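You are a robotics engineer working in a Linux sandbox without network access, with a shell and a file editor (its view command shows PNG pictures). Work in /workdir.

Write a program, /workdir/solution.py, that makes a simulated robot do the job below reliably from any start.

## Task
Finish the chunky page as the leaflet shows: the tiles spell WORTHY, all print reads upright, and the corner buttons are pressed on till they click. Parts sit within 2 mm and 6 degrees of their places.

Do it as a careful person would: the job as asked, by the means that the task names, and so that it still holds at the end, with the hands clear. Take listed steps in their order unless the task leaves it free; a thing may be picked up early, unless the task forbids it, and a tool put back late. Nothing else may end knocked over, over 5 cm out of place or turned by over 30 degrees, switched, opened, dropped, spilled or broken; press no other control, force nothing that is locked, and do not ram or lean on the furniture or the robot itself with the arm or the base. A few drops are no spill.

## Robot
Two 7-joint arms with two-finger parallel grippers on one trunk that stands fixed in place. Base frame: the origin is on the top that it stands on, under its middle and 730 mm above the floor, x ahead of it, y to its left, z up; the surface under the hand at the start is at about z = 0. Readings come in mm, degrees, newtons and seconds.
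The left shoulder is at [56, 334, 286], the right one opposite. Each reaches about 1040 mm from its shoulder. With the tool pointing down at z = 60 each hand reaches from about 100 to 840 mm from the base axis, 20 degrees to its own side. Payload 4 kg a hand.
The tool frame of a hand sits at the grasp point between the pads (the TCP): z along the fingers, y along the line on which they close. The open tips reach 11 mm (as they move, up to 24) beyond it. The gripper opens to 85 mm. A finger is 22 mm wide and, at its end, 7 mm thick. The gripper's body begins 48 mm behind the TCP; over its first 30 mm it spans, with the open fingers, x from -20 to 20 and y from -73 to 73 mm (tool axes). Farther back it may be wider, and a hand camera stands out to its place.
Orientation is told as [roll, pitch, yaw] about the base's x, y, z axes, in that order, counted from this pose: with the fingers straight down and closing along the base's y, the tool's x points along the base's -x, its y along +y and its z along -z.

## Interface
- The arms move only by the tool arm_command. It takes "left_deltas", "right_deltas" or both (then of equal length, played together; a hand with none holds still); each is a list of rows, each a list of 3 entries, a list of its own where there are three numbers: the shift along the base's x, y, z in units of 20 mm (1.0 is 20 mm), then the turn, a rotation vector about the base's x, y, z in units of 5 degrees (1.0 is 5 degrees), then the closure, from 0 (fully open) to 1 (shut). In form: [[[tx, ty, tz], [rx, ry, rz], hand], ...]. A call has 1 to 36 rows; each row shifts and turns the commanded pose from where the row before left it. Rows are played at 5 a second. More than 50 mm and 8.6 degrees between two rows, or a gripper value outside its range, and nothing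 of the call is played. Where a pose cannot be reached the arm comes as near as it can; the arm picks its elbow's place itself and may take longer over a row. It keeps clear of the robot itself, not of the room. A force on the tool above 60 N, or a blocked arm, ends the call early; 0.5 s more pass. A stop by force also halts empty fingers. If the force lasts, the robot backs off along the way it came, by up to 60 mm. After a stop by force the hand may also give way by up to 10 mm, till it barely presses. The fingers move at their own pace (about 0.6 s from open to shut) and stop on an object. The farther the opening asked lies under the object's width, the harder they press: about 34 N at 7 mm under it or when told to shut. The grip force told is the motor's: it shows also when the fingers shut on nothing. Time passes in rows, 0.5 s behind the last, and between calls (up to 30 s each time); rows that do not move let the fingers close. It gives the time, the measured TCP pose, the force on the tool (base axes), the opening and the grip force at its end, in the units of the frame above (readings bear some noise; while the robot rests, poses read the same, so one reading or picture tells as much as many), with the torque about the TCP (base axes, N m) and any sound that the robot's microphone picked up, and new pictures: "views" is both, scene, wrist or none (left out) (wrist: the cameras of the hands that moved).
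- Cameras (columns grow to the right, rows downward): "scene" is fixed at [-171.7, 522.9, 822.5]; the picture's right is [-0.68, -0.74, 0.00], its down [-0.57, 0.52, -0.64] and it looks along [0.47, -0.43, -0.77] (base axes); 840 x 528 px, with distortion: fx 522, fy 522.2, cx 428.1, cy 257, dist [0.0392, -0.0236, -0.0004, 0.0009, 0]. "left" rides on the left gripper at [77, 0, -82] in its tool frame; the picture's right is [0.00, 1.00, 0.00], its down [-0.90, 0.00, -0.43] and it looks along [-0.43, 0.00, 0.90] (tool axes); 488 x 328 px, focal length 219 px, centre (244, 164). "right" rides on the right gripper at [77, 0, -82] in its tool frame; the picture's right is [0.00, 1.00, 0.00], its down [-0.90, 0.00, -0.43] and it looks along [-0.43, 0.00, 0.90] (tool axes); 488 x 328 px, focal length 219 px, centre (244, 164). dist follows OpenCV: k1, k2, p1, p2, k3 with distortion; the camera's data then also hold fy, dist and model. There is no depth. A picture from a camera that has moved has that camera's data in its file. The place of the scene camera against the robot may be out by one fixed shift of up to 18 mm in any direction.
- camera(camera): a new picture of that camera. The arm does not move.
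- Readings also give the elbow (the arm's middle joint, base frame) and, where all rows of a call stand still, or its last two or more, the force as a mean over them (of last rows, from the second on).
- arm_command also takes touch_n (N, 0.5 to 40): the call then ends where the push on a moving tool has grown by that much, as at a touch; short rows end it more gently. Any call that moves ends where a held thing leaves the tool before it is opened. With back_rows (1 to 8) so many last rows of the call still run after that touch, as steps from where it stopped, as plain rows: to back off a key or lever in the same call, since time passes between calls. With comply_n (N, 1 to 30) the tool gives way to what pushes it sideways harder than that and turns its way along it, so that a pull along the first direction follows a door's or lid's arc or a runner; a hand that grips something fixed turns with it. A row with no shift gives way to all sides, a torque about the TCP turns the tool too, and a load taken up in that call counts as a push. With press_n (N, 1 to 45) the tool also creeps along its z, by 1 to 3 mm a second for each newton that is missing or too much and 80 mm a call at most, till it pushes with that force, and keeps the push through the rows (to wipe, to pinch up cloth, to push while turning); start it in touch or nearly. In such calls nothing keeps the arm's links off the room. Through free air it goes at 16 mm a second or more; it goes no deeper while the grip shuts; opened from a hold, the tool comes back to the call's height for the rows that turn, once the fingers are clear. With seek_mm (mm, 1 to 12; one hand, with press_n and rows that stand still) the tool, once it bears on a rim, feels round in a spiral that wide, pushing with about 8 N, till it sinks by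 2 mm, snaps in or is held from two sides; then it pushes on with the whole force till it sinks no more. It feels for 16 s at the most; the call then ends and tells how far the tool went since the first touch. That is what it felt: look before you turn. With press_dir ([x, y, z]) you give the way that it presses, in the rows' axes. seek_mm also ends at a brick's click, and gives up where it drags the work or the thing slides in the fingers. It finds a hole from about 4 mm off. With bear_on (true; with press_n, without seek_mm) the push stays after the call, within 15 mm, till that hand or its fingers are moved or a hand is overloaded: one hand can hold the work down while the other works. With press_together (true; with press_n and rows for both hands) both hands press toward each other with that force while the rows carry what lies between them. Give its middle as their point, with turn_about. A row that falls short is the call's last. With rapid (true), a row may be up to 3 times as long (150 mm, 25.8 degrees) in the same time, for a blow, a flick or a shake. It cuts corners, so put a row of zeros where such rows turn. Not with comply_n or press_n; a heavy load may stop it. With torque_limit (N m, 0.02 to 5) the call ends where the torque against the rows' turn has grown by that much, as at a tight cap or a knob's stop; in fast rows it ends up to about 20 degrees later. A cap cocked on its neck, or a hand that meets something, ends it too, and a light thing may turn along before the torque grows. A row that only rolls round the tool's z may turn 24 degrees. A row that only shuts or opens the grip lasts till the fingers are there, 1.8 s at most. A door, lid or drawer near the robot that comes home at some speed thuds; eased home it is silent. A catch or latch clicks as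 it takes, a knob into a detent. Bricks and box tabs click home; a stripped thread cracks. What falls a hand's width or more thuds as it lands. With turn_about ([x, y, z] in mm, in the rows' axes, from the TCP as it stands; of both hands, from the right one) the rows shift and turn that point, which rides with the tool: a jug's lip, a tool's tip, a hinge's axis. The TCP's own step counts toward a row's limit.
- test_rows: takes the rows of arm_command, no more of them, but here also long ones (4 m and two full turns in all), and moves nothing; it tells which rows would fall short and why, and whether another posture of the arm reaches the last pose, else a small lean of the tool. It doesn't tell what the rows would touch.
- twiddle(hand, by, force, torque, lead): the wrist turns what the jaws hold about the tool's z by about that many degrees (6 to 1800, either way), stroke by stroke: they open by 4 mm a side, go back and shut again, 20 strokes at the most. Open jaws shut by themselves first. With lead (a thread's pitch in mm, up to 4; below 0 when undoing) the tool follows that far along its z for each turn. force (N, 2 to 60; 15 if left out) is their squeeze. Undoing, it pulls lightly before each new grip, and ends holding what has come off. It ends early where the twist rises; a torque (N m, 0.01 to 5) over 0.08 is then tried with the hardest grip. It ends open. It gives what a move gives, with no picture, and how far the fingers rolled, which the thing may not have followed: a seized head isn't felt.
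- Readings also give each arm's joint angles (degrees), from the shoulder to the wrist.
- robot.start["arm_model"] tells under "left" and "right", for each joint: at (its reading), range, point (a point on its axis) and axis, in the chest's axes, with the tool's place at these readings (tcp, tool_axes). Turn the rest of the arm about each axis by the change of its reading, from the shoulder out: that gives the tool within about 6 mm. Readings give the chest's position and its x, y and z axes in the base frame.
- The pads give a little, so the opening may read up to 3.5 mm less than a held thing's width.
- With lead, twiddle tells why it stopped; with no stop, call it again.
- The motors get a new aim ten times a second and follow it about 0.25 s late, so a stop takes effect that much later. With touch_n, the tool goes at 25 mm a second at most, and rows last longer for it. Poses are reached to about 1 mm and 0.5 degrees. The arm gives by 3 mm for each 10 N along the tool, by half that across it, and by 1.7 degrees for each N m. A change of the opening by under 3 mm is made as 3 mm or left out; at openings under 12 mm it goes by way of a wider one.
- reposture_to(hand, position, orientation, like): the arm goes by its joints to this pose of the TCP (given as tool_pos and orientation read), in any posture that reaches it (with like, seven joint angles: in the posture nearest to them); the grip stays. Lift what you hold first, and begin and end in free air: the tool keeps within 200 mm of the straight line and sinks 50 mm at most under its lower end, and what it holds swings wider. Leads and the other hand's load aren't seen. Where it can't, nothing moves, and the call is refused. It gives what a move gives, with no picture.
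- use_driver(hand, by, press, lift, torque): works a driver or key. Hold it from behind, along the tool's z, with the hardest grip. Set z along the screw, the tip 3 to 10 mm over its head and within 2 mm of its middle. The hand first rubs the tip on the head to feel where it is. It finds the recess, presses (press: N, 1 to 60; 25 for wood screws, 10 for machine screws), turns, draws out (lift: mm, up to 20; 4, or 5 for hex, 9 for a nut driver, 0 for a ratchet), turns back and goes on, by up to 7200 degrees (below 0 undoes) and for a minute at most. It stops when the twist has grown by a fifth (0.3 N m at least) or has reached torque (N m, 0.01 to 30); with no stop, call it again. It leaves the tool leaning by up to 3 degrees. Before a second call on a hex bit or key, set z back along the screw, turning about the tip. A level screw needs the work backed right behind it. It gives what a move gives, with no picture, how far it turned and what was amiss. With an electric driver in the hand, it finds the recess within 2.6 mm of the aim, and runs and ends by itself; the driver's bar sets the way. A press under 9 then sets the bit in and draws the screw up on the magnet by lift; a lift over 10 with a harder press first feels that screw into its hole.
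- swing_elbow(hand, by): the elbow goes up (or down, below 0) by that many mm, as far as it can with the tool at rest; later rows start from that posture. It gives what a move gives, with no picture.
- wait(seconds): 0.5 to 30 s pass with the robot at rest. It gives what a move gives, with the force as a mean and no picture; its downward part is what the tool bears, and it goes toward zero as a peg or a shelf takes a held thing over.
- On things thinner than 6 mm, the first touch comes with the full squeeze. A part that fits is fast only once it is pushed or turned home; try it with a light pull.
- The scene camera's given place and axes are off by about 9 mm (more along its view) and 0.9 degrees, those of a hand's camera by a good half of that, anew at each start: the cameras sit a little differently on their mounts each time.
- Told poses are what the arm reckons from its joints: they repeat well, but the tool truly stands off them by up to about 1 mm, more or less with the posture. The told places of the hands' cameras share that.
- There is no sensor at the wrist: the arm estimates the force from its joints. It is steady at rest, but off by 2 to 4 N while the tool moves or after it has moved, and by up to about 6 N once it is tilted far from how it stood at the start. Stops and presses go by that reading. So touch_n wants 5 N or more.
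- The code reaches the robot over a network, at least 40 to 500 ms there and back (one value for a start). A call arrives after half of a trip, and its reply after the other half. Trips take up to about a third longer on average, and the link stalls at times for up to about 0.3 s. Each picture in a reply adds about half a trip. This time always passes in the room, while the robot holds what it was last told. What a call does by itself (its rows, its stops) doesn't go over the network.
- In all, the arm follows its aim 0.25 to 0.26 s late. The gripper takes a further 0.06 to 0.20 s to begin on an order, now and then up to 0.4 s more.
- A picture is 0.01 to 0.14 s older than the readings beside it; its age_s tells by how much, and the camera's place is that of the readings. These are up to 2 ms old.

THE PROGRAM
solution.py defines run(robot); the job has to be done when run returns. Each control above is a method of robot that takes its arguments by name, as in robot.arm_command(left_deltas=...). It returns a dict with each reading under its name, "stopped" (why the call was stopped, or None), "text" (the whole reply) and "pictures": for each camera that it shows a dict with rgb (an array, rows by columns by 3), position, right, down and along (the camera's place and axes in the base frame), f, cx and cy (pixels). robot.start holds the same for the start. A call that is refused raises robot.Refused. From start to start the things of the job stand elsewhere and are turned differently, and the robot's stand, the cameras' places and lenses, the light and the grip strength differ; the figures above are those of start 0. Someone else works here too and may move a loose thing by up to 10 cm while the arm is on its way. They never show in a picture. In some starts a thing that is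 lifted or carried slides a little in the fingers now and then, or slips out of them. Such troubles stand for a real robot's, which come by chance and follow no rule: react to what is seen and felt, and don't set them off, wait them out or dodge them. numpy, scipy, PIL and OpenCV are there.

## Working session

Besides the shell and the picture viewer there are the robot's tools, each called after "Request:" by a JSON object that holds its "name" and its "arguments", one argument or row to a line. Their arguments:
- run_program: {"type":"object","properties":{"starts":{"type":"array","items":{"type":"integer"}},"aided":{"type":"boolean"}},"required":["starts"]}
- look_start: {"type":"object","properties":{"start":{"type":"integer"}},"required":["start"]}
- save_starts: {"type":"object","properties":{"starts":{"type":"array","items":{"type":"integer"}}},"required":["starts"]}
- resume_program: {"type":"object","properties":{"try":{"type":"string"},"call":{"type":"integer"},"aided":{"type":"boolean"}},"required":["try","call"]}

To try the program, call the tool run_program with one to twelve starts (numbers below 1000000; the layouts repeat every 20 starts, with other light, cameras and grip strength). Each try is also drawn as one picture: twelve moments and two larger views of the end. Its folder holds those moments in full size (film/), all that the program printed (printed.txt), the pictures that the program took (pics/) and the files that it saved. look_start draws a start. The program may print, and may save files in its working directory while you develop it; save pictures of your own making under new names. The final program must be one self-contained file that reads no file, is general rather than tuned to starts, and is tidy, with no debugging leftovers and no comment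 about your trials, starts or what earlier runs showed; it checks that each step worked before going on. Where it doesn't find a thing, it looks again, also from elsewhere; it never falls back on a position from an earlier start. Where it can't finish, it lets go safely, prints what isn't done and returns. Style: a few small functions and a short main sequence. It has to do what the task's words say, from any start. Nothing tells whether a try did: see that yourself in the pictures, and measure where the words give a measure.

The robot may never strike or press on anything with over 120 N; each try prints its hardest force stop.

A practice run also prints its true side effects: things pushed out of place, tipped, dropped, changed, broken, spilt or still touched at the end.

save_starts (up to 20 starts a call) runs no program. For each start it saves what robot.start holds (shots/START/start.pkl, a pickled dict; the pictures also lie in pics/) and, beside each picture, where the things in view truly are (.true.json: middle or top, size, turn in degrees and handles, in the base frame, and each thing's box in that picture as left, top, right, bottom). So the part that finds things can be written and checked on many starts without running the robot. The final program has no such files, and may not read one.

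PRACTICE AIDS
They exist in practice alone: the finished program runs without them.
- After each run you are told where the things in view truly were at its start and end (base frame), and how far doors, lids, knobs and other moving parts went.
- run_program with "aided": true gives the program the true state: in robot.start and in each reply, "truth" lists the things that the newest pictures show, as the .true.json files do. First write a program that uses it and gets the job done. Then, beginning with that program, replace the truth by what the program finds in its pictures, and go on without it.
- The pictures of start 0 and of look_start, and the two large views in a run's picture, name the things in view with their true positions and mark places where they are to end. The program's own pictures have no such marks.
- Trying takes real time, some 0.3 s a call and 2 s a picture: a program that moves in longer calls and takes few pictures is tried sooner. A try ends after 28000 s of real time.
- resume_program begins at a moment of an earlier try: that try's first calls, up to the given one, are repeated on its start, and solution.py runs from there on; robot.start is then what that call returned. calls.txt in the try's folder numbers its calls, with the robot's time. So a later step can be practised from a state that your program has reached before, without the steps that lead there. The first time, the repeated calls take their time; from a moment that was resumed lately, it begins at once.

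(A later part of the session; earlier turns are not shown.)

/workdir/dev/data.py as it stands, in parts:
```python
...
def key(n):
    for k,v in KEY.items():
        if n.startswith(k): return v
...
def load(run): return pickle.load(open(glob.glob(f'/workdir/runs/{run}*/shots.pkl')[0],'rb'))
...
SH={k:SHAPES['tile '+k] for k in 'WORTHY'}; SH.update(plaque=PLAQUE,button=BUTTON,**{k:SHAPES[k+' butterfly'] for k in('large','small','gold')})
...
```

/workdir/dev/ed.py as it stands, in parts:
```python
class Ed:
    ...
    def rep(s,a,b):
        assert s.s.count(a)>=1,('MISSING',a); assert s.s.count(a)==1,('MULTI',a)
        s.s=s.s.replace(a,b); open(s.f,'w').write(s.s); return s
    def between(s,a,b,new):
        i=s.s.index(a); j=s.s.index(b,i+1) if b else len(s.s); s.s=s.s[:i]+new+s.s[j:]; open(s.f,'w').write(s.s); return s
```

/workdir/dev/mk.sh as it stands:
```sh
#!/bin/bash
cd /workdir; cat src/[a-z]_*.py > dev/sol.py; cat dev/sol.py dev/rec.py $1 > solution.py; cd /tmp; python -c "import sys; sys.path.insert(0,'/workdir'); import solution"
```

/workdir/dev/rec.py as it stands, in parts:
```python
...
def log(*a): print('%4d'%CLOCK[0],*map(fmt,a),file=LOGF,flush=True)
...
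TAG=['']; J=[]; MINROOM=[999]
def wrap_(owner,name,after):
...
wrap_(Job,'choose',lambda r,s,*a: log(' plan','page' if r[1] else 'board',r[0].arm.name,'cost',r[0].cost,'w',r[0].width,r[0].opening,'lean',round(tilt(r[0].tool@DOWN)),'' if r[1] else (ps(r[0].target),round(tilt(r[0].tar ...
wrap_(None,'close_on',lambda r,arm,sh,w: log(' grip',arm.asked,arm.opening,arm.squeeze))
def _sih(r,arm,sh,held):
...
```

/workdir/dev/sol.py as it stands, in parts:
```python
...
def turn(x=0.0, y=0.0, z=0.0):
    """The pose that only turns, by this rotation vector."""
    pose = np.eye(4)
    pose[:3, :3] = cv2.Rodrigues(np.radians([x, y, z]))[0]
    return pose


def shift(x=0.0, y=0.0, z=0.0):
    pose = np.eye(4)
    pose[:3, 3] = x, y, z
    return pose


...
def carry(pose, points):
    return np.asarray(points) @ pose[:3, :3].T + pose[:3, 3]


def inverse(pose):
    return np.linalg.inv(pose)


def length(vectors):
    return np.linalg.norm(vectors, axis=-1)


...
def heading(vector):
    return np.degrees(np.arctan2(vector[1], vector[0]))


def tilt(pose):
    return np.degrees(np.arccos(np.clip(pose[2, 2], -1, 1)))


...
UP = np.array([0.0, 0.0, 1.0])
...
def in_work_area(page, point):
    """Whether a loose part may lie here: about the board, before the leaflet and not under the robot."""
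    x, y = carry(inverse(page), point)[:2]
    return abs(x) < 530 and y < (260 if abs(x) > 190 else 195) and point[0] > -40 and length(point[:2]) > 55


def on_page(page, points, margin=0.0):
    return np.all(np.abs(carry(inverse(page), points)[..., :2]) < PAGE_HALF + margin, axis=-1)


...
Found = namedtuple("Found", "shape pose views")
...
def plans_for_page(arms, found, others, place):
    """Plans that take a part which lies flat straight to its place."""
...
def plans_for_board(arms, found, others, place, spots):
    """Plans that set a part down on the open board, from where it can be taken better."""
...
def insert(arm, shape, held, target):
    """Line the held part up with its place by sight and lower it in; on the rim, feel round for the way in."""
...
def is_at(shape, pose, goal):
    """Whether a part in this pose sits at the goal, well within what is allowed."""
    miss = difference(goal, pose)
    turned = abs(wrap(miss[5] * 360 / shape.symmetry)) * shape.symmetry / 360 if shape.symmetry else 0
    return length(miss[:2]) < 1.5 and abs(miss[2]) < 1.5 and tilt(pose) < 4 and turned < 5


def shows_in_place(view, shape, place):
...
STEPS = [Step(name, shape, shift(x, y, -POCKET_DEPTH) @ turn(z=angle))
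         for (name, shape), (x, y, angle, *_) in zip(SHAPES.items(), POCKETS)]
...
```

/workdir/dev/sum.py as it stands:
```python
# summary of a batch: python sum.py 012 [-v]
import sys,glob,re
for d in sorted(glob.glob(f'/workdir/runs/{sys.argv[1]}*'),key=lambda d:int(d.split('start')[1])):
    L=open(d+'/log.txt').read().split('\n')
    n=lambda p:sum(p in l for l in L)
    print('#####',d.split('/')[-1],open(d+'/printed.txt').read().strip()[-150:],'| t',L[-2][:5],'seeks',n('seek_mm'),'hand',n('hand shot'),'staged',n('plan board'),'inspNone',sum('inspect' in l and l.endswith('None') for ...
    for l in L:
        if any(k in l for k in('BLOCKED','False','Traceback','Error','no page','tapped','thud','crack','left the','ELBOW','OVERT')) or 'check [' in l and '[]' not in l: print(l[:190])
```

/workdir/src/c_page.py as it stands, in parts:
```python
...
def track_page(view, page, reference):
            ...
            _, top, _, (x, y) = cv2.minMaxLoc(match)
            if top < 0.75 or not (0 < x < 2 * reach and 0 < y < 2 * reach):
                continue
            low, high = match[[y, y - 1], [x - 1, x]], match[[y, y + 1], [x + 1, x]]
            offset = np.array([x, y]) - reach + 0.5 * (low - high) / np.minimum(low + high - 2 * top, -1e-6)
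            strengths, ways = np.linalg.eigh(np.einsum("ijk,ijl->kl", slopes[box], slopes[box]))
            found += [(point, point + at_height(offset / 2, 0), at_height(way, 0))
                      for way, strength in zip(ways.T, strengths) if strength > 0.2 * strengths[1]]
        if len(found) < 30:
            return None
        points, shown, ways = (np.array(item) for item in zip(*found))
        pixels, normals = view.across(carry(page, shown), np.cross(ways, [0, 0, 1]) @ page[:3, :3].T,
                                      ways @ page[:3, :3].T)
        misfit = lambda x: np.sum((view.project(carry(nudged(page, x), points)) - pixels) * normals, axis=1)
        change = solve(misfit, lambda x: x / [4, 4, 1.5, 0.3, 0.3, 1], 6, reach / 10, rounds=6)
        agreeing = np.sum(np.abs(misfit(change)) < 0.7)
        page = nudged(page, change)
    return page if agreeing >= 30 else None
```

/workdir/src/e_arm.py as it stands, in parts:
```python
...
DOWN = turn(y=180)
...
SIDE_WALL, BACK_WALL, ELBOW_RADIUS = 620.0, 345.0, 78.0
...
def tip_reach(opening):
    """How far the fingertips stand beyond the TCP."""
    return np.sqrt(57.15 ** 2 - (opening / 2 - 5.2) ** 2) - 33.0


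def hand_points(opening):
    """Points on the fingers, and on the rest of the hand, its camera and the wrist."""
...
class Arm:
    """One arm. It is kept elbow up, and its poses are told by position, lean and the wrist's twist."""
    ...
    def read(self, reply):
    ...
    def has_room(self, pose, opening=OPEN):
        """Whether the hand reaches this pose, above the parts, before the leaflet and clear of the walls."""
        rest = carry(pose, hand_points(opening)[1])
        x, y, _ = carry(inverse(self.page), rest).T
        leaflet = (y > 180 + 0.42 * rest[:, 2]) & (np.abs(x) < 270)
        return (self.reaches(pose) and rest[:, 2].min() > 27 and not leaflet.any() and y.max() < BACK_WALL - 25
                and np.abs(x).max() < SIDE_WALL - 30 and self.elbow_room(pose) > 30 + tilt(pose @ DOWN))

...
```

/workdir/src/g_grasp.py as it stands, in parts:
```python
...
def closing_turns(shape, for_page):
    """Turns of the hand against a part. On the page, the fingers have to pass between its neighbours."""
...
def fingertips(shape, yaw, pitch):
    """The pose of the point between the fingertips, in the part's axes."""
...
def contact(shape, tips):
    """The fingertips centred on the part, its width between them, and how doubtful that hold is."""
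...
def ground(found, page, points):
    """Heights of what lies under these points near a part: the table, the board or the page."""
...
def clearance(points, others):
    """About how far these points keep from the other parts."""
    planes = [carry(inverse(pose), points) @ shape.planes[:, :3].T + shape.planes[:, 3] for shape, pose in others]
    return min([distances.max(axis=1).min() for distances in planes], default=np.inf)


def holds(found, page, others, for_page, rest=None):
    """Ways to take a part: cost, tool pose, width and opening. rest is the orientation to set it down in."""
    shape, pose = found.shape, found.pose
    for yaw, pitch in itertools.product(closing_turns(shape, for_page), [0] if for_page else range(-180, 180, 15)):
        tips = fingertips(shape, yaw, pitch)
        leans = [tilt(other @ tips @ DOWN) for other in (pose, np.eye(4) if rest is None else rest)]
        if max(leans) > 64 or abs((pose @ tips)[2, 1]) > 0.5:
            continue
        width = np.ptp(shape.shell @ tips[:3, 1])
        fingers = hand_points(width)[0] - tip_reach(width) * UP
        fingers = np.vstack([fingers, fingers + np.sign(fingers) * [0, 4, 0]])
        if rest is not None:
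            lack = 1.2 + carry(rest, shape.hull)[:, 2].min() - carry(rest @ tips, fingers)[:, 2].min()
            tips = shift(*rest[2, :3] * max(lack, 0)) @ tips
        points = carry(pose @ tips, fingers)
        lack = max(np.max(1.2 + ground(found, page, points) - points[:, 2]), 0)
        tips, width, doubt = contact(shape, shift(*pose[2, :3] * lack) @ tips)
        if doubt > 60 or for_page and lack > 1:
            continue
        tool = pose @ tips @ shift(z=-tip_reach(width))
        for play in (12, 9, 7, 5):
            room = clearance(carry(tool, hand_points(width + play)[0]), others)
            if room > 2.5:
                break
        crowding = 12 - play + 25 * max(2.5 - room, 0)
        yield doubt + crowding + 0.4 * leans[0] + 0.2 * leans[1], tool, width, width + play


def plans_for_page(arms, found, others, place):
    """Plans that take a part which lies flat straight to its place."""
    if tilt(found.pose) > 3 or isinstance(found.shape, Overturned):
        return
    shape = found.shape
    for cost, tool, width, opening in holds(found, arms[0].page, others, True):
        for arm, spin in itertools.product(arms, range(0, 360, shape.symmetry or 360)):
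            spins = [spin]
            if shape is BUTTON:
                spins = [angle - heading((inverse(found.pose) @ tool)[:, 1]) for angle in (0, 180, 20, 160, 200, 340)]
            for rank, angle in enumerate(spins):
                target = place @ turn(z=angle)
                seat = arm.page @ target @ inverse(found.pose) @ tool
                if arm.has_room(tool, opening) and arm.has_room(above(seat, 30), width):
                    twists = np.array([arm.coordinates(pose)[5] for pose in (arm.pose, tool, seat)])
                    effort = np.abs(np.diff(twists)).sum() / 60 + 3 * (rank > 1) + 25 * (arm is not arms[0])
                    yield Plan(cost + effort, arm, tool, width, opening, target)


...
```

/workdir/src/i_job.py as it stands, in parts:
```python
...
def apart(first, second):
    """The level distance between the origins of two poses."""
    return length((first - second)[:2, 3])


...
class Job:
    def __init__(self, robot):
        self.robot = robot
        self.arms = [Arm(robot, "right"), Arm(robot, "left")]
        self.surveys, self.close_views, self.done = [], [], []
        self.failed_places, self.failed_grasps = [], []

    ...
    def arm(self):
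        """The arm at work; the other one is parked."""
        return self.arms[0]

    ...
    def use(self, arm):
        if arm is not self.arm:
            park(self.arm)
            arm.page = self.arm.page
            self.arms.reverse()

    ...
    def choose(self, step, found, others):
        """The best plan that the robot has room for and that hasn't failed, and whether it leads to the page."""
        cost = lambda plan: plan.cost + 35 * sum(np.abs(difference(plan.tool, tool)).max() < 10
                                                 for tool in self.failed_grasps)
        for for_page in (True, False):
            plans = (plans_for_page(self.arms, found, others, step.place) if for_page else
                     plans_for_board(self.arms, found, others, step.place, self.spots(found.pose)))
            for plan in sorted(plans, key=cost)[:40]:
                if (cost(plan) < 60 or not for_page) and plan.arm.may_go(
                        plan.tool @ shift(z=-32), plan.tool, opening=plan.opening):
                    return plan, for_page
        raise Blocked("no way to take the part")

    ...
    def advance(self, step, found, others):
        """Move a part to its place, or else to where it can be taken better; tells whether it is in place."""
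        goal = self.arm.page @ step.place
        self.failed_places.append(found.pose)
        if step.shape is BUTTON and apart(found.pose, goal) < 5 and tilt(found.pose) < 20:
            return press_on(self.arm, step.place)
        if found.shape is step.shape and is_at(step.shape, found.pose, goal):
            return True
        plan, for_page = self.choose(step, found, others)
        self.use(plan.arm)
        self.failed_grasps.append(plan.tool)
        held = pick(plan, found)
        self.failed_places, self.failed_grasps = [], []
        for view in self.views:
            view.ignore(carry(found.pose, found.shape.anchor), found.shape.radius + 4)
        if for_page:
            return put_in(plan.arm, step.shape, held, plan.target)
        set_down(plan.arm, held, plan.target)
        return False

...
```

```bash
cd /workdir && awk '$1>=755 && $1<=790' runs/017_start31/log.txt | cut -c1-200; python - <<'E'
import sys; sys.path.insert(0,'dev')
from ed import Ed
e=Ed('e_arm.py')
e.rep('np.abs(x).max() < SIDE_WALL - 30','x.max() < SIDE_WALL - 30')
e=Ed('c_page.py')
e.rep('if len(found) < 30:','if len(found) < 20:').rep('agreeing >= 30 else','agreeing >= max(18, 0.4 * len(found)) else')
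e=Ed('g_grasp.py')
e.between('def holds(','def plans_for_page','''def raised(found, page, tips, rest):
    """The fingertips, raised till they clear the ground at the pick and, in the rest, at the set-down."""
    width = np.ptp(found.shape.shell @ tips[:3, 1])
    fingers = hand_points(width)[0] - tip_reach(width) * UP
    fingers = np.vstack([fingers, fingers + np.sign(fingers) * [0, 4, 0]])
    lack = 1.2 + carry(rest, found.shape.hull)[:, 2].min() - carry(rest @ tips, fingers)[:, 2].min()
    tips = shift(*rest[2, :3] * max(lack, 0)) @ tips
    points = carry(found.pose @ tips, fingers)
    lack = np.max(1.2 + ground(found, page, points) - points[:, 2])
    return shift(*found.pose[2, :3] * max(lack, 0)) @ tips


def hold(found, others, tips):
    """The hold with the fingertips here: its cost, the tool's pose, the width and the opening to approach with."""
    tips, width, doubt = contact(found.shape, tips)
    if doubt > 60:
        return None
    tool = found.pose @ tips @ shift(z=-tip_reach(width))
    for play in (12, 9, 7, 5):
        room = clearance(carry(tool, hand_points(width + play)[0]), others)
        if room > 2.5:
            break
    return doubt + 12 - play + 25 * max(2.5 - room, 0), tool, width, width + play


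def holds(found, page, others, for_page, rest=np.eye(4)):
    """Ways to take a part. rest is the orientation to set it down in."""
    shape, pose = found.shape, found.pose
    for yaw, pitch in itertools.product(closing_turns(shape, for_page), [0] if for_page else range(-180, 180, 15)):
        centred = fingertips(shape, yaw, pitch)
        leans = [tilt(other @ centred @ DOWN) for other in (pose, rest)]
        if max(leans) > 64 or abs((pose @ centred)[2, 1]) > 0.5:
            continue
        for aside in (0,) if for_page or shape.winged else (0, 5, -5):
            tips = raised(found, page, shift(*turn(z=yaw)[:3, 0] * aside) @ centred, rest)
            way = None if for_page and tips[2, 3] > centred[2, 3] + 1 else hold(found, others, tips)
            if way:
                yield (way[0] + 0.4 * leans[0] + 0.2 * leans[1], *way[1:])


''')
e=Ed('i_job.py')
e.rep('''            for plan in sorted(plans, key=cost)[:40]:
                if (cost(plan) < 60 or not for_page) and plan.arm.may_go(
                        plan.tool @ shift(z=-32), plan.tool, opening=plan.opening):
                    return plan, for_page
''','''            for plan in sorted(plans, key=cost)[:60]:
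                if cost(plan) < 60 or not for_page:
                    self.use(plan.arm)
                    if plan.arm.may_go(plan.tool @ shift(z=-32), plan.tool, opening=plan.opening):
                        return plan, for_page
''')
e.rep('''        self.use(plan.arm)
        self.failed_grasps''','''        self.failed_grasps''')
e.rep('''        if found.shape is step.shape and is_at(step.shape, found.pose, goal):
''','''        if apart(found.pose, goal) < 5 and any(shows_in_place(view, step.shape, step.place) for view in found.views):
''')
s=open('dev/rec.py').read()
s=s.replace("wrap_(None,'close_on',lambda r,arm,sh,w: log(' grip',arm.asked,arm.opening,arm.squeeze))","""_co=close_on
def close_on(arm,sh,w):
    try: _co(arm,sh,w)
    finally: log(' grip',arm.asked,arm.opening,arm.squeeze)
_mg=Arm.may_go
def may_go(arm,*a,**k):
    r=_mg(arm,*a,**k)
    if not r and TAG[0]=='choose': log('   no go',arm.name,a[-1][:3,3].round(),a[-1][:3,2])
    return r
Arm.may_go=may_go""")
open('dev/rec.py','w').write(s)
E
dev/mk.sh; cd dev; OMP_NUM_THREADS=1 python plan.py | grep -v "^[0-9.]* lean"
```

```text
 768   feel free [0.31 -0.22 -0.35 0.03] F [-2.00 -1.30 0.50]
 771    ! arm_command call 389 stopped in row 2 (right hand): the held thing left the tool []
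 772  grip 49.80 52.00 12.90
 780   feel touch [-0.13 -0.19 4.86 0.01] F [-0.80 -1.60 2.10]
 788  inspect large butterfly [367 -216] right shot 58 ([367, -219, 8, -69, 0], '', [2.21], [])
 788  plan page right cost 2.42 w 38.54 50.54 lean 0 
017_start20 [[  0.41  -0.87   0.27 239.56]
 [  0.73   0.49   0.48 440.02]
 [ -0.55   0.     0.84   4.99]
 [  0.     0.     0.     1.  ]] 1.954994256744167 [ 60.1 330.  285.6] [[314. 180.   8.]
 [339. 180.   8.]
 [289. 180.   8.]
 [364. 181.   8.]]
42 [(10, 'left'), (13, 'left'), (15, 'left'), (15, 'left'), (18, 'left'), (18, 'left'), (36, 'right'), (39, 'right'), (41, 'right')]
017_start31 [[   0.41    0.91   -0.    180.99]
 [  -0.91    0.41    0.   -336.5 ]
 [   0.      0.      1.      0.05]
 [   0.      0.      0.      1.  ]] 2.0002379559664636 [  59.9 -330.1  285.7] [[ 314. -218.    8.]
 [ 339. -218.    8.]
 [ 264. -218.    8.]
 [ 364. -219.    8.]]
138 [(15, 'left'), (15, 'left'), (15, 'left'), (15, 'left'), (19, 'left'), (19, 'left'), (20, 'left'), (20, 'left'), (23, 'right'), (23, 'right')]
```

```bash
cd /workdir/dev && cat > t28.py <<'E'
from plan import *
import json,time
rng=np.random.default_rng(int(sys.argv[1])); t0=time.time()
def board(page,p):
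    l=carry(inverse(page),p)[...,:2]; return np.max(np.abs(l-[0,20])-[400,160],axis=-1)
_g=sol.ground
def g(found,page,points): return np.maximum(_g(found,page,points),np.where(board(page,points)<2,8,0))
sol.ground=g
N=0;res={'page':0,'board':0,'none':0}
while time.time()-t0<250:
    k=rng.integers(20); st=pickle.load(open(f'/workdir/shots/{k}/start.pkl','rb'))
    T={}
    for f in glob.glob(f'/workdir/shots/{k}/pics/*.true.json'):
        j=json.load(open(f)); j=j if isinstance(j,list) else j.get('things',j)
        for t in j: T[t['name'],tuple(t.get('centre',t.get('top',[0,0,0])))]=t
    lf=[c for (n,c) in T if n=='page leaflet'][0]; page=shift(335 if lf[0]>600 else 285,round((lf[1]+70)/50)*50-70,14)@turn(z=-90)
    arms=[Arm(SimpleNamespace(start=st),n) for n in('right','left')]
    for a in arms: a.page=page
    parts=[(key(n),np.array(c)) for (n,c) in T if key(n) and n not in('blue project board',) and 'tin' not in n and 'reel' not in n]
    for kk,c in [parts[i] for i in rng.permutation(len(parts))[:4]]:
        sh=SH[kk]; step=next(s for s in STEPS if s.shape is sh)
        a=rng.uniform(0,6.28); p=c+rng.uniform(0,100)*np.array([np.cos(a),np.sin(a),0])
        if not in_work_area(page,p) or on_page(page,p,sh.radius+12) or abs(board(page,p))<sh.radius or min(length((p-x.shoulder)[:2]) for x in arms)<50+sh.radius: continue
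        pose=shift(p[0],p[1],8 if board(page,p)<0 else 0)@turn(z=rng.uniform(0,360)); f=Found(sh,pose,[])
        spots=[carry(page,[np.sign(carry(inverse(page),p)[0])*150,y,-6]) for y in(-20,5,30)]
        if any(pl.cost<60 for pl in plans_for_page(arms,f,[],step.place)): res['page']+=1
        elif any(True for pl in plans_for_board(arms,f,[],step.place,spots)): res['board']+=1
        else: res['none']+=1; print('NONE',k,kk,p.round(),'page',page[:2,3],'local',carry(inverse(page),p)[:2].round(),round(heading(pose[:,0])))
print(res)
E
OMP_NUM_THREADS=1 python t28.py 1 > /tmp/a.txt & OMP_NUM_THREADS=1 python t28.py 2 > /tmp/b.txt; wait; tail -n 25 /tmp/a.txt /tmp/b.txt
```

```text
==> /tmp/a.txt <==

==> /tmp/b.txt <==Traceback (most recent call last):
  File "/workdir/dev/t28.py", line 16, in <module>
    lf=[c for (n,c) in T if n=='page leaflet'][0]; page=shift(335 if lf[0]>600 else 285,round((lf[1]+70)/50)*50-70,14)@turn(z=-90)
       ~~~~~~~~~~~~~~~~~~~~~~~~~~~~~~~~~~~~~~~^^^
IndexError: list index out of range
Traceback (most recent call last):
  File "/workdir/dev/t28.py", line 16, in <module>
    lf=[c for (n,c) in T if n=='page leaflet'][0]; page=shift(335 if lf[0]>600 else 285,round((lf[1]+70)/50)*50-70,14)@turn(z=-90)
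       ~~~~~~~~~~~~~~~~~~~~~~~~~~~~~~~~~~~~~~~^^^
IndexError: list index out of range
```

```bash
cd /workdir/dev && head -c 500 ../shots/0/pics/000_scene.true.json; ls ../shots/0/pics; python - <<'E'
import json,glob
for k in range(20):
    T={}
    for f in glob.glob(f'/workdir/shots/{k}/pics/*.true.json'):
        j=json.load(open(f)); j=j if isinstance(j,list) else j.get('things',j)
        for t in j:
            if t['name'] in('page leaflet','chunky page','blue project board'): T[t['name']]=t.get('centre') or t.get('middle') or t
    print(k,T)
E
```

```text
{"time_s": 0.0, "things": [{"name": "pink letter tile", "centre": [241.0, 443.0, 11.0], "size": [19.0, 22.0, 14.0], "yaw": 59.0, "tilt": 33, "foot_top_z": [-1.0, 22.0], "box": [284, 415, 300, 434]}, {"name": "orange letter tile", "centre": [498.0, 126.0, 15.0], "size": [19.0, 22.0, 14.0], "yaw": 94.0, "tilt": 0, "foot_top_z": [8.0, 22.0], "box": [343, 234, 357, 248]}, {"name": "yellow letter tile", "centre": [354.0, 305.0, 15.0], "size": [19.0, 22.0, 14.0], "yaw": -134.0, "tilt": 0, "foot_top_z"000_left.json
000_left.png
000_left.true.json
000_right.json
000_right.png
000_right.true.json
000_scene.json
000_scene.png
000_scene.true.json
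0 {'page leaflet': [627.0, 30.0, 133.0], 'blue project board': [355.0, 30.0, 8.0]}
1 {'chunky page': [335.0, 80.0, 14.0], 'blue project board': [355.0, 80.0, 8.0]}
2 {'page leaflet': [627.0, -70.0, 133.0], 'blue project board': [355.0, -70.0, 8.0]}
3 {'page leaflet': [629.0, 21.0, 133.0], 'blue project board': [355.0, 30.0, 8.0]}
4 {'page leaflet': [627.0, 30.0, 133.0], 'chunky page': [335.0, 30.0, 14.0]}
5 {'page leaflet': [577.0, -20.0, 133.0], 'chunky page': [285.0, -20.0, 14.0], 'blue project board': [305.0, -20.0, 8.0]}
6 {'chunky page': [335.0, 180.0, 14.0]}
7 {'page leaflet': [577.0, -20.0, 133.0], 'blue project board': [305.0, -20.0, 8.0], 'chunky page': [285.0, -20.0, 14.0]}
8 {'page leaflet': [627.0, -70.0, 133.0], 'blue project board': [355.0, -70.0, 8.0]}
9 {'chunky page': [335.0, 130.0, 14.0]}
10 {'page leaflet': [627.0, 80.0, 133.0], 'blue project board': [355.0, 80.0, 8.0]}
11 {'page leaflet': [627.0, -70.0, 133.0], 'blue project board': [355.0, -70.0, 8.0], 'chunky page': [335.0, -70.0, 14.0]}
12 {'page leaflet': [585.0, 69.0, 133.0], 'blue project board': [305.0, 80.0, 8.0]}
13 {'page leaflet': [627.0, 30.0, 133.0]}
14 {'chunky page': [335.0, 130.0, 14.0], 'blue project board': [355.0, 130.0, 8.0]}
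15 {'blue project board': [305.0, 180.0, 8.0], 'chunky page': [285.0, 180.0, 14.0], 'page leaflet': [579.0, 203.0, 133.0]}
16 {'page leaflet': [584.0, -40.0, 133.0], 'blue project board': [305.0, -20.0, 8.0]}
17 {'page leaflet': [627.0, 30.0, 133.0], 'blue project board': [355.0, 30.0, 8.0]}
18 {'page leaflet': [631.0, 29.0, 133.0], 'blue project board': [355.0, 30.0, 8.0]}
19 {'page leaflet': [631.0, 75.0, 133.0], 'chunky page': [335.0, 30.0, 14.0], 'blue project board': [355.0, 30.0, 8.0]}
```

```bash
cd /workdir/dev && python - <<'E'
s=open('t28.py').read()
s=s.replace("lf=[c for (n,c) in T if n=='page leaflet'][0]; page=shift(335 if lf[0]>600 else 285,round((lf[1]+70)/50)*50-70,14)@turn(z=-90)","page=shift(285 if k in(5,7,12,15,16) else 335,[30,80,-70,30,30,-20,180,-20,-70,130,80,-70,80,30,130,180,-20,30,30,30][k],14)@turn(z=-90)")
open('t28.py','w').write(s)
E
OMP_NUM_THREADS=1 python t28.py 1 > /tmp/a.txt & OMP_NUM_THREADS=1 python t28.py 2 > /tmp/b.txt; wait; tail -n 25 /tmp/a.txt /tmp/b.txt
```

```text
==> /tmp/a.txt <==
NONE 12 plaque [533. 331.  14.] page [285.  80.] local [-251.  248.] -103
NONE 12 plaque [515. 324.  14.] page [285.  80.] local [-244.  230.] 170
NONE 12 plaque [535. 347.  14.] page [285.  80.] local [-267.  250.] 176
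NONE 11 R [590. 140.  15.] page [335. -70.] local [-210.  255.] -75
NONE 12 plaque [539. 296.  14.] page [285.  80.] local [-216.  254.] -72
NONE 12 plaque [544. 293.  14.] page [285.  80.] local [-213.  259.] 58
NONE 11 R [584. 131.  15.] page [335. -70.] local [-201.  249.] 107
NONE 12 plaque [542. 288.  14.] page [285.  80.] local [-208.  257.] -81
{'page': 55414, 'board': 6569, 'none': 8}

==> /tmp/b.txt <==
NONE 12 plaque [524. 330.  14.] page [285.  80.] local [-250.  239.] -100
NONE 11 R [584. 136.  15.] page [335. -70.] local [-206.  249.] 27
NONE 9 plaque [582. 345.  15.] page [335. 130.] local [-215.  247.] -44
NONE 6 plaque [593. 520.  15.] page [335. 180.] local [-340.  258.] 99
NONE 12 plaque [536. 273.  14.] page [285.  80.] local [-193.  251.] -70
NONE 12 plaque [536. 275.  14.] page [285.  80.] local [-195.  251.] 112
NONE 11 R [587. 129.  15.] page [335. -70.] local [-199.  252.] -146
{'page': 55108, 'board': 6499, 'none': 7}
```

Request:
{"name": "run_program", "arguments": {
  "starts": [40,24,25,47,33,34],
  "aided": true
}}

```text
start 40: the program ran to its end; ended at 1302 s after 621 calls; force stops 0; side effects: none; picture: runs/018_start40/film.png
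truly, at the start (base frame, mm): pink letter tile middle [241.0, 443.0, 11.0], turned 59.0 degrees; orange letter tile middle [498.0, 126.0, 15.0], turned 94.0 degrees; yellow letter tile middle [354.0, 305.0, 15.0], turned -134.0 degrees; green letter tile middle [159.0, 148.0, 7.0], turned -58.0 degrees; teal letter tile middle [236.0, 381.0, 15.0], turned 71.0 degrees; blue letter tile middle [396.0, 423.0, 15.0], turned -80.0 degrees; verse plaque middle [471.0, 374.0, 15.0], turned -95.0 degrees; large chunky butterfly middle [489.0, -1.0, 16.0], turned -67.0 degrees; small chunky butterfly middle [528.0, -252.0, 8.0], turned 115.0 degrees; gold chunky butterfly middle [348.0, -380.0, 10.0], turned 60.0 degrees; corner button middle [456.0, -76.0, 13.0], turned -36.0 degrees; corner button middle [359.0, -211.0, 13.0], turned 174.0 degrees; corner button middle [271.0, -321.0, 13.0], turned 103.0 degrees; corner button middle [197.0, -308.0, 13.0], turned 120.0 degrees; page leaflet middle [627.0, 30.0, 133.0], turned -90.0 degrees; blue project board middle [355.0, 30.0, 8.0], turned -90.0 degrees
truly, at the end (base frame, mm): pink letter tile middle [395.0, 88.0, 17.0], turned -91.0 degrees; orange letter tile middle [396.0, 65.0, 17.0], turned 90.0 degrees; yellow letter tile middle [396.0, 42.0, 17.0], turned -91.0 degrees; green letter tile middle [396.0, 19.0, 17.0], turned -90.0 degrees; teal letter tile middle [396.0, -4.0, 17.0], turned -90.0 degrees; blue letter tile middle [396.0, -26.0, 17.0], turned -91.0 degrees; verse plaque middle [324.0, 6.0, 17.0], turned -94.0 degrees; large chunky butterfly middle [349.0, 69.0, 18.0], turned -70.0 degrees; small chunky butterfly middle [290.0, 66.0, 18.0], turned -109.0 degrees; gold chunky butterfly middle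 [260.0, 18.0, 18.0], turned -80.0 degrees; corner button middle [425.0, -27.0, 19.0], turned 8.0 degrees; corner button middle [425.0, 89.0, 19.0], turned -173.0 degrees; corner button middle [247.0, -28.0, 19.0], turned 108.0 degrees; corner button middle [247.0, 88.0, 19.0], turned 123.0 degrees; shut green tin middle [357.0, 525.0, 11.0], turned -85.0 degrees; blue ribbon reel middle [345.0, -465.0, 9.0], turned -90.0 degrees
The page is finished.

start 24: the program ran to its end; ended at 1232 s after 637 calls; force stops 0; side effects: none; picture: runs/018_start24/film.png
truly, at the start (base frame, mm): pink letter tile middle [84.0, 214.0, 7.0], turned 20.0 degrees; orange letter tile middle [473.0, -50.0, 15.0], turned 110.0 degrees; yellow letter tile middle [340.0, 447.0, 7.0], turned -137.0 degrees; green letter tile middle [115.0, 141.0, 7.0], turned 28.0 degrees; teal letter tile middle [190.0, 121.0, 13.0], turned 136.0 degrees; blue letter tile middle [378.0, 344.0, 15.0], turned 32.0 degrees; verse plaque middle [494.0, 313.0, 15.0], turned 72.0 degrees; large chunky butterfly middle [383.0, -96.0, 16.0], turned -24.0 degrees; small chunky butterfly middle [480.0, -225.0, 16.0], turned -97.0 degrees; gold chunky butterfly middle [383.0, -262.0, 16.0], turned -118.0 degrees; corner button middle [473.0, -11.0, 13.0], turned -150.0 degrees; corner button middle [472.0, -287.0, 13.0], turned -75.0 degrees; corner button middle [184.0, -273.0, 5.0], turned 106.0 degrees; page leaflet middle [627.0, 30.0, 133.0], turned -90.0 degrees; blue project board middle [355.0, 30.0, 8.0], turned -90.0 degrees; chunky page middle [335.0, 30.0, 14.0], turned -90.0 degrees
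truly, at the end (base frame, mm): pink letter tile middle [395.0, 88.0, 17.0], turned -90.0 degrees; orange letter tile middle [395.0, 65.0, 17.0], turned -89.0 degrees; yellow letter tile middle [395.0, 42.0, 17.0], turned -90.0 degrees; green letter tile middle [395.0, 19.0, 17.0], turned -90.0 degrees; teal letter tile middle [395.0, -3.0, 17.0], turned -90.0 degrees; blue letter tile middle [395.0, -27.0, 17.0], turned -90.0 degrees; verse plaque middle [324.0, 6.0, 17.0], turned -94.0 degrees; large chunky butterfly middle [348.0, 69.0, 18.0], turned -69.0 degrees; small chunky butterfly middle [290.0, 66.0, 18.0], turned -109.0 degrees; gold chunky butterfly middle [260.0, 18.0, 18.0], turned -80.0 degrees; corner button middle [247.0, -28.0, 19.0], turned -131.0 degrees; corner button middle [424.0, 89.0, 19.0], turned -44.0 degrees; corner button middle [246.0, 88.0, 19.0], turned -145.0 degrees; corner button middle [425.0, -27.0, 19.0], turned 124.0 degrees; blue ribbon reel middle [345.0, -465.0, 9.0], turned -90.0 degrees; shut orange tin middle [308.0, 592.0, 11.0], turned -110.0 degrees
The page is finished.

start 25: the program ran to its end; ended at 1067 s after 516 calls; force stops 0; side effects: none; picture: runs/018_start25/film.png
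truly, at the start (base frame, mm): pink letter tile middle [21.0, 93.0, 7.0], turned 33.0 degrees; orange letter tile middle [408.0, 150.0, 15.0], turned 11.0 degrees; yellow letter tile middle [270.0, 346.0, 15.0], turned 164.0 degrees; green letter tile middle [176.0, 211.0, 15.0], turned 12.0 degrees; teal letter tile middle [255.0, 305.0, 15.0], turned -26.0 degrees; blue letter tile middle [262.0, 207.0, 15.0], turned 124.0 degrees; verse plaque middle [407.0, 278.0, 15.0], turned -132.0 degrees; large chunky butterfly middle [385.0, -152.0, 16.0], turned -116.0 degrees; small chunky butterfly middle [262.0, -363.0, 16.0], turned -43.0 degrees; gold chunky butterfly middle [477.0, -288.0, 8.0], turned 56.0 degrees; corner button middle [454.0, 12.0, 13.0], turned 97.0 degrees; corner button middle [360.0, -360.0, 13.0], turned 96.0 degrees; corner button middle [193.0, -127.0, 13.0], turned -176.0 degrees; corner button middle [97.0, -100.0, 5.0], turned -89.0 degrees; page leaflet middle [577.0, -20.0, 133.0], turned -90.0 degrees; blue project board middle [305.0, -20.0, 8.0], turned -90.0 degrees
truly, at the end (base frame, mm): pink letter tile middle [346.0, 37.0, 17.0], turned -89.0 degrees; orange letter tile middle [346.0, 14.0, 17.0], turned -90.0 degrees; yellow letter tile middle [345.0, -9.0, 17.0], turned -89.0 degrees; green letter tile middle [345.0, -32.0, 17.0], turned -90.0 degrees; teal letter tile middle [345.0, -55.0, 17.0], turned -90.0 degrees; blue letter tile middle [345.0, -78.0, 17.0], turned -90.0 degrees; verse plaque middle [274.0, -45.0, 17.0], turned -94.0 degrees; large chunky butterfly middle [299.0, 18.0, 18.0], turned -70.0 degrees; small chunky butterfly middle [240.0, 15.0, 18.0], turned -110.0 degrees; gold chunky butterfly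 middle [210.0, -32.0, 18.0], turned -80.0 degrees; corner button middle [197.0, 38.0, 19.0], turned 78.0 degrees; corner button middle [196.0, -78.0, 19.0], turned -173.0 degrees; corner button middle [375.0, 38.0, 19.0], turned -109.0 degrees; corner button middle [374.0, -78.0, 19.0], turned -64.0 degrees; shut green tin middle [307.0, 475.0, 11.0], turned -85.0 degrees; blue ribbon reel middle [295.0, -515.0, 9.0], turned -90.0 degrees
The page is finished.

start 47: the program ran to its end; ended at 1338 s after 657 calls; force stops 0; side effects: none; picture: runs/018_start47/film.png
truly, at the start (base frame, mm): pink letter tile middle [258.0, 252.0, 15.0], turned -155.0 degrees; orange letter tile middle [440.0, -103.0, 15.0], turned -167.0 degrees; yellow letter tile middle [391.0, 227.0, 15.0], turned -146.0 degrees; green letter tile middle [126.0, -120.0, 7.0], turned 12.0 degrees; teal letter tile middle [233.0, 174.0, 15.0], turned 0.0 degrees; blue letter tile middle [349.0, 244.0, 15.0], turned 100.0 degrees; verse plaque middle [323.0, 366.0, 15.0], turned -91.0 degrees; large chunky butterfly middle [437.0, -32.0, 16.0], turned -106.0 degrees; small chunky butterfly middle [346.0, -288.0, 16.0], turned 61.0 degrees; gold chunky butterfly middle [455.0, -287.0, 16.0], turned -155.0 degrees; corner button middle [437.0, -155.0, 13.0], turned 166.0 degrees; corner button middle [323.0, -386.0, 13.0], turned 115.0 degrees; corner button middle [56.0, 60.0, 5.0], turned -130.0 degrees; corner button middle [132.0, -245.0, 5.0], turned 91.0 degrees; page leaflet middle [577.0, -20.0, 133.0], turned -90.0 degrees; blue project board middle [305.0, -20.0, 8.0], turned -90.0 degrees
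truly, at the end (base frame, mm): pink letter tile middle [345.0, 38.0, 17.0], turned -90.0 degrees; orange letter tile middle [345.0, 15.0, 17.0], turned -90.0 degrees; yellow letter tile middle [345.0, -7.0, 17.0], turned -90.0 degrees; green letter tile middle [345.0, -30.0, 17.0], turned -89.0 degrees; teal letter tile middle [346.0, -53.0, 17.0], turned -89.0 degrees; blue letter tile middle [346.0, -76.0, 17.0], turned -90.0 degrees; verse plaque middle [274.0, -44.0, 17.0], turned -94.0 degrees; large chunky butterfly middle [299.0, 20.0, 18.0], turned -70.0 degrees; small chunky butterfly middle [240.0, 17.0, 18.0], turned -109.0 degrees; gold chunky butterfly middle [210.0, -31.0, 18.0], turned -80.0 degrees; corner button middle [375.0, -77.0, 19.0], turned -172.0 degrees; corner button middle [197.0, -78.0, 19.0], turned -170.0 degrees; corner button middle [374.0, 39.0, 19.0], turned -140.0 degrees; corner button middle [196.0, 38.0, 19.0], turned 128.0 degrees; shut green tin middle [307.0, 475.0, 11.0], turned -85.0 degrees; blue ribbon reel middle [295.0, -515.0, 9.0], turned -90.0 degrees
The page is finished.

start 33: the program ran to its end; ended at 1399 s after 650 calls; force stops 0; side effects: none; picture: runs/018_start33/film.png
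truly, at the start (base frame, mm): pink letter tile middle [178.0, 283.0, 10.0], turned 143.0 degrees; orange letter tile middle [407.0, 235.0, 15.0], turned 40.0 degrees; yellow letter tile middle [392.0, 292.0, 15.0], turned -117.0 degrees; green letter tile middle [223.0, 134.0, 15.0], turned 102.0 degrees; teal letter tile middle [239.0, 426.0, 15.0], turned 77.0 degrees; blue letter tile middle [332.0, 318.0, 15.0], turned -128.0 degrees; verse plaque middle [411.0, 426.0, 15.0], turned 98.0 degrees; large chunky butterfly middle [396.0, -103.0, 16.0], turned -141.0 degrees; small chunky butterfly middle [423.0, -325.0, 16.0], turned -170.0 degrees; gold chunky butterfly middle [469.0, -219.0, 16.0], turned -11.0 degrees; corner button middle [463.0, -69.0, 13.0], turned 76.0 degrees; corner button middle [341.0, -229.0, 13.0], turned 135.0 degrees; corner button middle [302.0, -365.0, 13.0], turned 129.0 degrees; corner button middle [271.0, -121.0, 13.0], turned -145.0 degrees; chunky page middle [335.0, 30.0, 14.0], turned -90.0 degrees; blue project board middle [355.0, 30.0, 8.0], turned -90.0 degrees
truly, at the end (base frame, mm): pink letter tile middle [394.0, 88.0, 17.0], turned -88.0 degrees; orange letter tile middle [394.0, 65.0, 17.0], turned 92.0 degrees; yellow letter tile middle [394.0, 42.0, 17.0], turned -89.0 degrees; green letter tile middle [395.0, 20.0, 17.0], turned -89.0 degrees; teal letter tile middle [395.0, -3.0, 17.0], turned -89.0 degrees; blue letter tile middle [396.0, -26.0, 17.0], turned -88.0 degrees; verse plaque middle [324.0, 6.0, 17.0], turned -93.0 degrees; large chunky butterfly middle [348.0, 69.0, 18.0], turned -69.0 degrees; small chunky butterfly middle [289.0, 65.0, 18.0], turned -109.0 degrees; gold chunky butterfly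 middle [260.0, 17.0, 18.0], turned -79.0 degrees; corner button middle [423.0, 90.0, 19.0], turned 99.0 degrees; corner button middle [245.0, 87.0, 19.0], turned 159.0 degrees; corner button middle [247.0, -29.0, 19.0], turned -147.0 degrees; corner button middle [425.0, -26.0, 19.0], turned -128.0 degrees; shut green tin middle [357.0, 525.0, 11.0], turned -85.0 degrees; blue ribbon reel middle [345.0, -465.0, 9.0], turned -90.0 degrees
The page is finished.

start 34: the program ran to its end; ended at 1361 s after 689 calls; force stops 0; side effects: none; picture: runs/018_start34/film.png
truly, at the start (base frame, mm): pink letter tile middle [282.0, 404.0, 15.0], turned -104.0 degrees; orange letter tile middle [370.0, 261.0, 15.0], turned 96.0 degrees; yellow letter tile middle [381.0, 390.0, 15.0], turned 105.0 degrees; green letter tile middle [181.0, 71.0, 10.0], turned 152.0 degrees; teal letter tile middle [199.0, 491.0, 15.0], turned -157.0 degrees; blue letter tile middle [358.0, 496.0, 15.0], turned -66.0 degrees; verse plaque middle [473.0, 387.0, 15.0], turned -70.0 degrees; large chunky butterfly middle [366.0, -84.0, 16.0], turned 101.0 degrees; small chunky butterfly middle [332.0, -165.0, 16.0], turned 141.0 degrees; gold chunky butterfly middle [371.0, -236.0, 16.0], turned -42.0 degrees; corner button middle [335.0, -25.0, 13.0], turned -74.0 degrees; corner button middle [524.0, -200.0, 5.0], turned -110.0 degrees; corner button middle [181.0, -5.0, 5.0], turned -47.0 degrees; corner button middle [184.0, -93.0, 5.0], turned -89.0 degrees; chunky page middle [335.0, 130.0, 14.0], turned -90.0 degrees; blue project board middle [355.0, 130.0, 8.0], turned -90.0 degrees
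truly, at the end (base frame, mm): pink letter tile middle [395.0, 188.0, 17.0], turned -90.0 degrees; orange letter tile middle [395.0, 166.0, 17.0], turned 91.0 degrees; yellow letter tile middle [395.0, 142.0, 17.0], turned -89.0 degrees; green letter tile middle [395.0, 120.0, 17.0], turned -90.0 degrees; teal letter tile middle [396.0, 97.0, 17.0], turned -90.0 degrees; blue letter tile middle [395.0, 74.0, 17.0], turned -89.0 degrees; verse plaque middle [324.0, 107.0, 17.0], turned -94.0 degrees; large chunky butterfly middle [348.0, 169.0, 18.0], turned -69.0 degrees; small chunky butterfly middle [289.0, 166.0, 18.0], turned -109.0 degrees; gold chunky butterfly middle [259.0, 118.0, 18.0], turned -79.0 degrees; corner button middle [424.0, 189.0, 19.0], turned -61.0 degrees; corner button middle [247.0, 72.0, 19.0], turned 161.0 degrees; corner button middle [425.0, 73.0, 19.0], turned -46.0 degrees; corner button middle [246.0, 188.0, 19.0], turned -102.0 degrees; shut green tin middle [357.0, 625.0, 11.0], turned -85.0 degrees; blue ribbon reel middle [345.0, -365.0, 9.0], turned -90.0 degrees
The page is finished.
```

```bash
cd /workdir && python dev/sum.py 018 | cut -c1-200 | head -80; grep -c "heard: snap" runs/018*/log.txt; grep -h "seek_mm" runs/018*/log.txt runs/017*/log.txt | cut -c1-100
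```

```text
##### 018_start24 The page is finished. | t 1231  seeks 7 hand 16 staged 6 inspNone 0 ['== button 4 True real 1410 cpu 126'] ['calls 637 minroom 168.72 rss 435']
1206  in place False tile W shot 86 [0.78 -1.89 0.44] 0.46
##### 018_start25 The page is finished. | t 1066  seeks 4 hand 14 staged 1 inspNone 0 ['== button 4 True real 1192 cpu 99'] ['calls 516 minroom 121.88 rss 435']
 889  tapped True
1053  in place False gold butterfly shot 70 [2.13 0.25 -1.33] 1.95
##### 018_start33 The page is finished. | t 1399  seeks 5 hand 14 staged 5 inspNone 0 ['== button 4 True real 1548 cpu 144'] ['calls 650 minroom 145.08 rss 428']
 220   BLOCKED no way to take the part in ['finish', 'advance', 'choose'] shot 16
1167   BLOCKED the part is no longer where it was seen in ['finish', 'advance', 'pick'] shot 78
1365  tapped True
1368  in place False tile W shot 92 [0.52 -3.31 1.46] 0.38
1378  in place False tile W shot 93 [0.24 0.34 5.69] 1.61
##### 018_start34 The page is finished. | t 1360  seeks 4 hand 14 staged 9 inspNone 0 ['== button 4 True real 1492 cpu 129'] ['calls 689 minroom 73.94 rss 431']
 819   BLOCKED the part is no longer where it was seen in ['finish', 'advance', 'pick'] shot 60
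1022  tapped True
1157   BLOCKED the fingers didn't close on the part in ['pick', 'close_on', 'close_on'] shot 83
1201   BLOCKED the fingers didn't close on the part in ['pick', 'close_on', 'close_on'] shot 86
1237   BLOCKED the fingers didn't close on the part in ['pick', 'close_on', 'close_on'] shot 89
1346  in place False gold butterfly shot 97 [1.56 -0.22 0.61] 2.11
##### 018_start40 The page is finished. | t 1301  seeks 7 hand 14 staged 6 inspNone 0 ['== button 4 True real 1473 cpu 130'] ['calls 621 minroom 10.65 rss 447']
 995    ELBOW ROOM 21.58 arm_command
 998    ELBOW ROOM 10.65 arm_command
1286  in place False small butterfly shot 86 [1.10 -0.35 0.33] 1.69
1286  in place False gold butterfly shot 86 [1.51 0.37 -0.47] 2.08
##### 018_start47 The page is finished. | t 1337  seeks 6 hand 14 staged 5 inspNone 0 ['== button 4 True real 1574 cpu 121'] ['calls 657 minroom 209.93 rss 432']
1091   BLOCKED the fingers didn't close on the part in ['pick', 'close_on', 'close_on'] shot 72
1324  tapped True
runs/018_start24/log.txt:4
runs/018_start25/log.txt:4
runs/018_start33/log.txt:4
runs/018_start34/log.txt:4
runs/018_start40/log.txt:4
runs/018_start47/log.txt:4
 452   press 10 {'seek_mm': 2} [-0.70 0.90 -2.90] F [1.20 -2.90 6.30]
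 825   press 10 {'seek_mm': 2} [-0.50 0.10 -0.10] F [1.90 -2.40 7.60]
 850   press 10 {'seek_mm': 3} [1.40 1.50 0.10] F [-3.20 -3.90 6.10]
 865   press 10 {'seek_mm': 4} [1.80 1.70 0.00] F [-4.70 -1.50 -0.90]
 946   press 10 {'seek_mm': 2} [-3.30 0.90 -5.00] F [-1.90 -0.40 -1.20]
1027   press 10 {'seek_mm': 2} [-0.30 -0.20 -3.90] F [-0.40 2.00 1.40]
1149   press 10 {'seek_mm': 2} [-0.20 0.20 -2.60] F [-1.60 -1.90 6.20]
 485   press 10 {'seek_mm': 2} [-0.10 -2.00 -4.50] F [0.70 1.90 7.90]
 805   press 10 {'seek_mm': 2} [-2.60 0.50 -5.10] F [3.10 -1.40 2.60]
 972   press 10 {'seek_mm': 2} [-0.50 -0.20 -3.00] F [1.50 3.00 7.60]
1042   press 10 {'seek_mm': 2} [-2.60 -0.10 -4.00] F [-1.00 2.10 6.40]
 524   press 10 {'seek_mm': 2} [0.10 0.80 -3.60] F [-0.90 -1.10 7.90]
 586   press 10 {'seek_mm': 2} [-0.30 0.20 -3.10] F [5.00 0.40 4.90]
 649   press 10 {'seek_mm': 2} [-0.60 -0.50 -3.30] F [1.90 1.10 7.20]
1141   press 10 {'seek_mm': 2} [-1.60 1.80 -3.70] F [1.70 -2.10 6.90]
1216   press 10 {'seek_mm': 2} [-0.80 0.00 -3.60] F [-1.40 -2.60 9.40]
 272   press 10 {'seek_mm': 2} [-0.40 0.70 -3.10] F [2.00 0.10 8.70]
 642   press 10 {'seek_mm': 2} [-0.30 -0.50 -3.10] F [1.40 -0.10 7.20]
 917   press 10 {'seek_mm': 2} [0.40 0.30 -2.70] F [-1.70 -3.00 9.60]
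1339   press 10 {'seek_mm': 2} [-0.20 -0.10 -4.10] F [-0.50 0.20 2.00]
 291   press 10 {'seek_mm': 2} [-0.20 -0.30 -3.20] F [2.40 -1.20 6.70]
 588   press 10 {'seek_mm': 2} [0.40 -0.70 -2.80] F [0.90 3.50 7.20]
 657   press 10 {'seek_mm': 2} [-0.10 -0.20 -2.80] F [2.80 0.50 8.90]
 727   press 10 {'seek_mm': 2} [-0.50 0.20 -3.90] F [0.50 -2.30 5.10]
1094   press 10 {'seek_mm': 2} [-0.20 0.20 -3.30] F [-2.00 -0.50 7.10]
1150   press 10 {'seek_mm': 2} [-2.70 1.30 -4.00] F [-1.10 -4.00 7.60]
1279   press 10 {'seek_mm': 2} [-0.50 0.00 -4.10] F [-0.80 0.30 1.50]
 290   press 10 {'seek_mm': 2} [-0.60 0.20 -4.60] F [-0.20 2.90 6.00]
 449   press 10 {'seek_mm': 2} [0.00 -0.30 -3.90] F [0.80 1.20 7.00]
 930   press 10 {'seek_mm': 2} [0.50 -0.90 -2.60] F [-0.90 6.90 3.50]
1011   press 10 {'seek_mm': 2} [-0.80 0.30 -2.90] F [1.10 -1.80 7.10]
1245   press 10 {'seek_mm': 2} [-3.00 -0.60 -3.70] F [1.30 -1.20 8.30]
1305   press 10 {'seek_mm': 2} [-0.50 0.30 -3.60] F [1.90 0.50 9.90]
1629   press 10 {'seek_mm': 2} [-2.10 1.00 -5.10] F [2.30 -0.40 1.20]
1728   press 10 {'seek_mm': 2} [0.60 0.30 -3.50] F [-0.30 0.40 8.30]
1887   press 10 {'seek_mm': 2} [-2.60 0.20 -4.00] F [1.40 1.20 7.10]
 338   press 10 {'seek_mm': 2} [-0.40 -0.30 -2.90] F [2.30 -2.30 6.90]
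1093   press 10 {'seek_mm': 2} [-3.50 0.40 -3.90] F [-0.80 -1.70 7.90]
1146   press 10 {'seek_mm': 2} [-2.40 0.10 -3.90] F [-1.70 -0.40 6.20]
1059   press 10 {'seek_mm': 2} [-0.80 -0.10 -3.80] F [-0.80 1.80 8.20]
1240   press 10 {'seek_mm': 2} [-2.50 1.70 -3.50] F [-0.30 -4.30 8.50]
 281   press 10 {'seek_mm': 2} [-0.10 -0.50 -3.00] F [3.70 1.70 7.10]
 331   press 10 {'seek_mm': 2} [-0.80 0.00 -3.30] F [2.80 1.30 5.40]
 391   press 10 {'seek_mm': 2} [0.20 1.00 -3.50] F [0.60 0.80 6.60]
 795   press 10 {'seek_mm': 2} [-2.80 -0.60 -3.80] F [-1.30 -0.90 9.70]
 867   press 10 {'seek_mm': 2} [-0.90 1.00 -4.00] F [-1.60 -1.40 8.20]
 921   press 10 {'seek_mm': 2} [-1.00 0.10 -2.90] F [1.90 -1.00 8.40]
1087   press 10 {'seek_mm': 2} [-0.70 2.00 -3.60] F [-1.10 -6.50 9.90]
 938   press 10 {'seek_mm': 2} [-0.10 0.00 -9.40] F [-2.00 -0.50 2.20]
1005   press 10 {'seek_mm': 2} [-3.20 1.10 -3.90] F [-1.10 -4.10 8.00]
1094   press 10 {'seek_mm': 2} [0.30 -0.80 -3.00] F [-4.20 1.90 7.30]
1370   press 10 {'seek_mm': 2} [-0.50 0.40 -3.00] F [0.90 -2.80 10.90]
2446   press 10 {'seek_mm': 2} [-0.50 1.80 -2.80] F [-3.00 -8.60 3.90]
 404   press 10 {'seek_mm': 2} [0.40 -0.90 -3.80] F [2.60 5.90 7.40]
1153   press 10 {'seek_mm': 2} [-0.20 0.20 -3.90] F [1.50 3.10 0.20]
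1261   press 10 {'seek_mm': 2} [-0.40 0.00 -4.00] F [-0.50 3.70 9.20]
1406   press 10 {'seek_mm': 2} [-3.00 0.00 -3.80] F [0.00 0.90 10.40]
1514   press 10 {'seek_mm': 2} [0.20 0.80 -3.70] F [-2.20 0.00 8.10]
```

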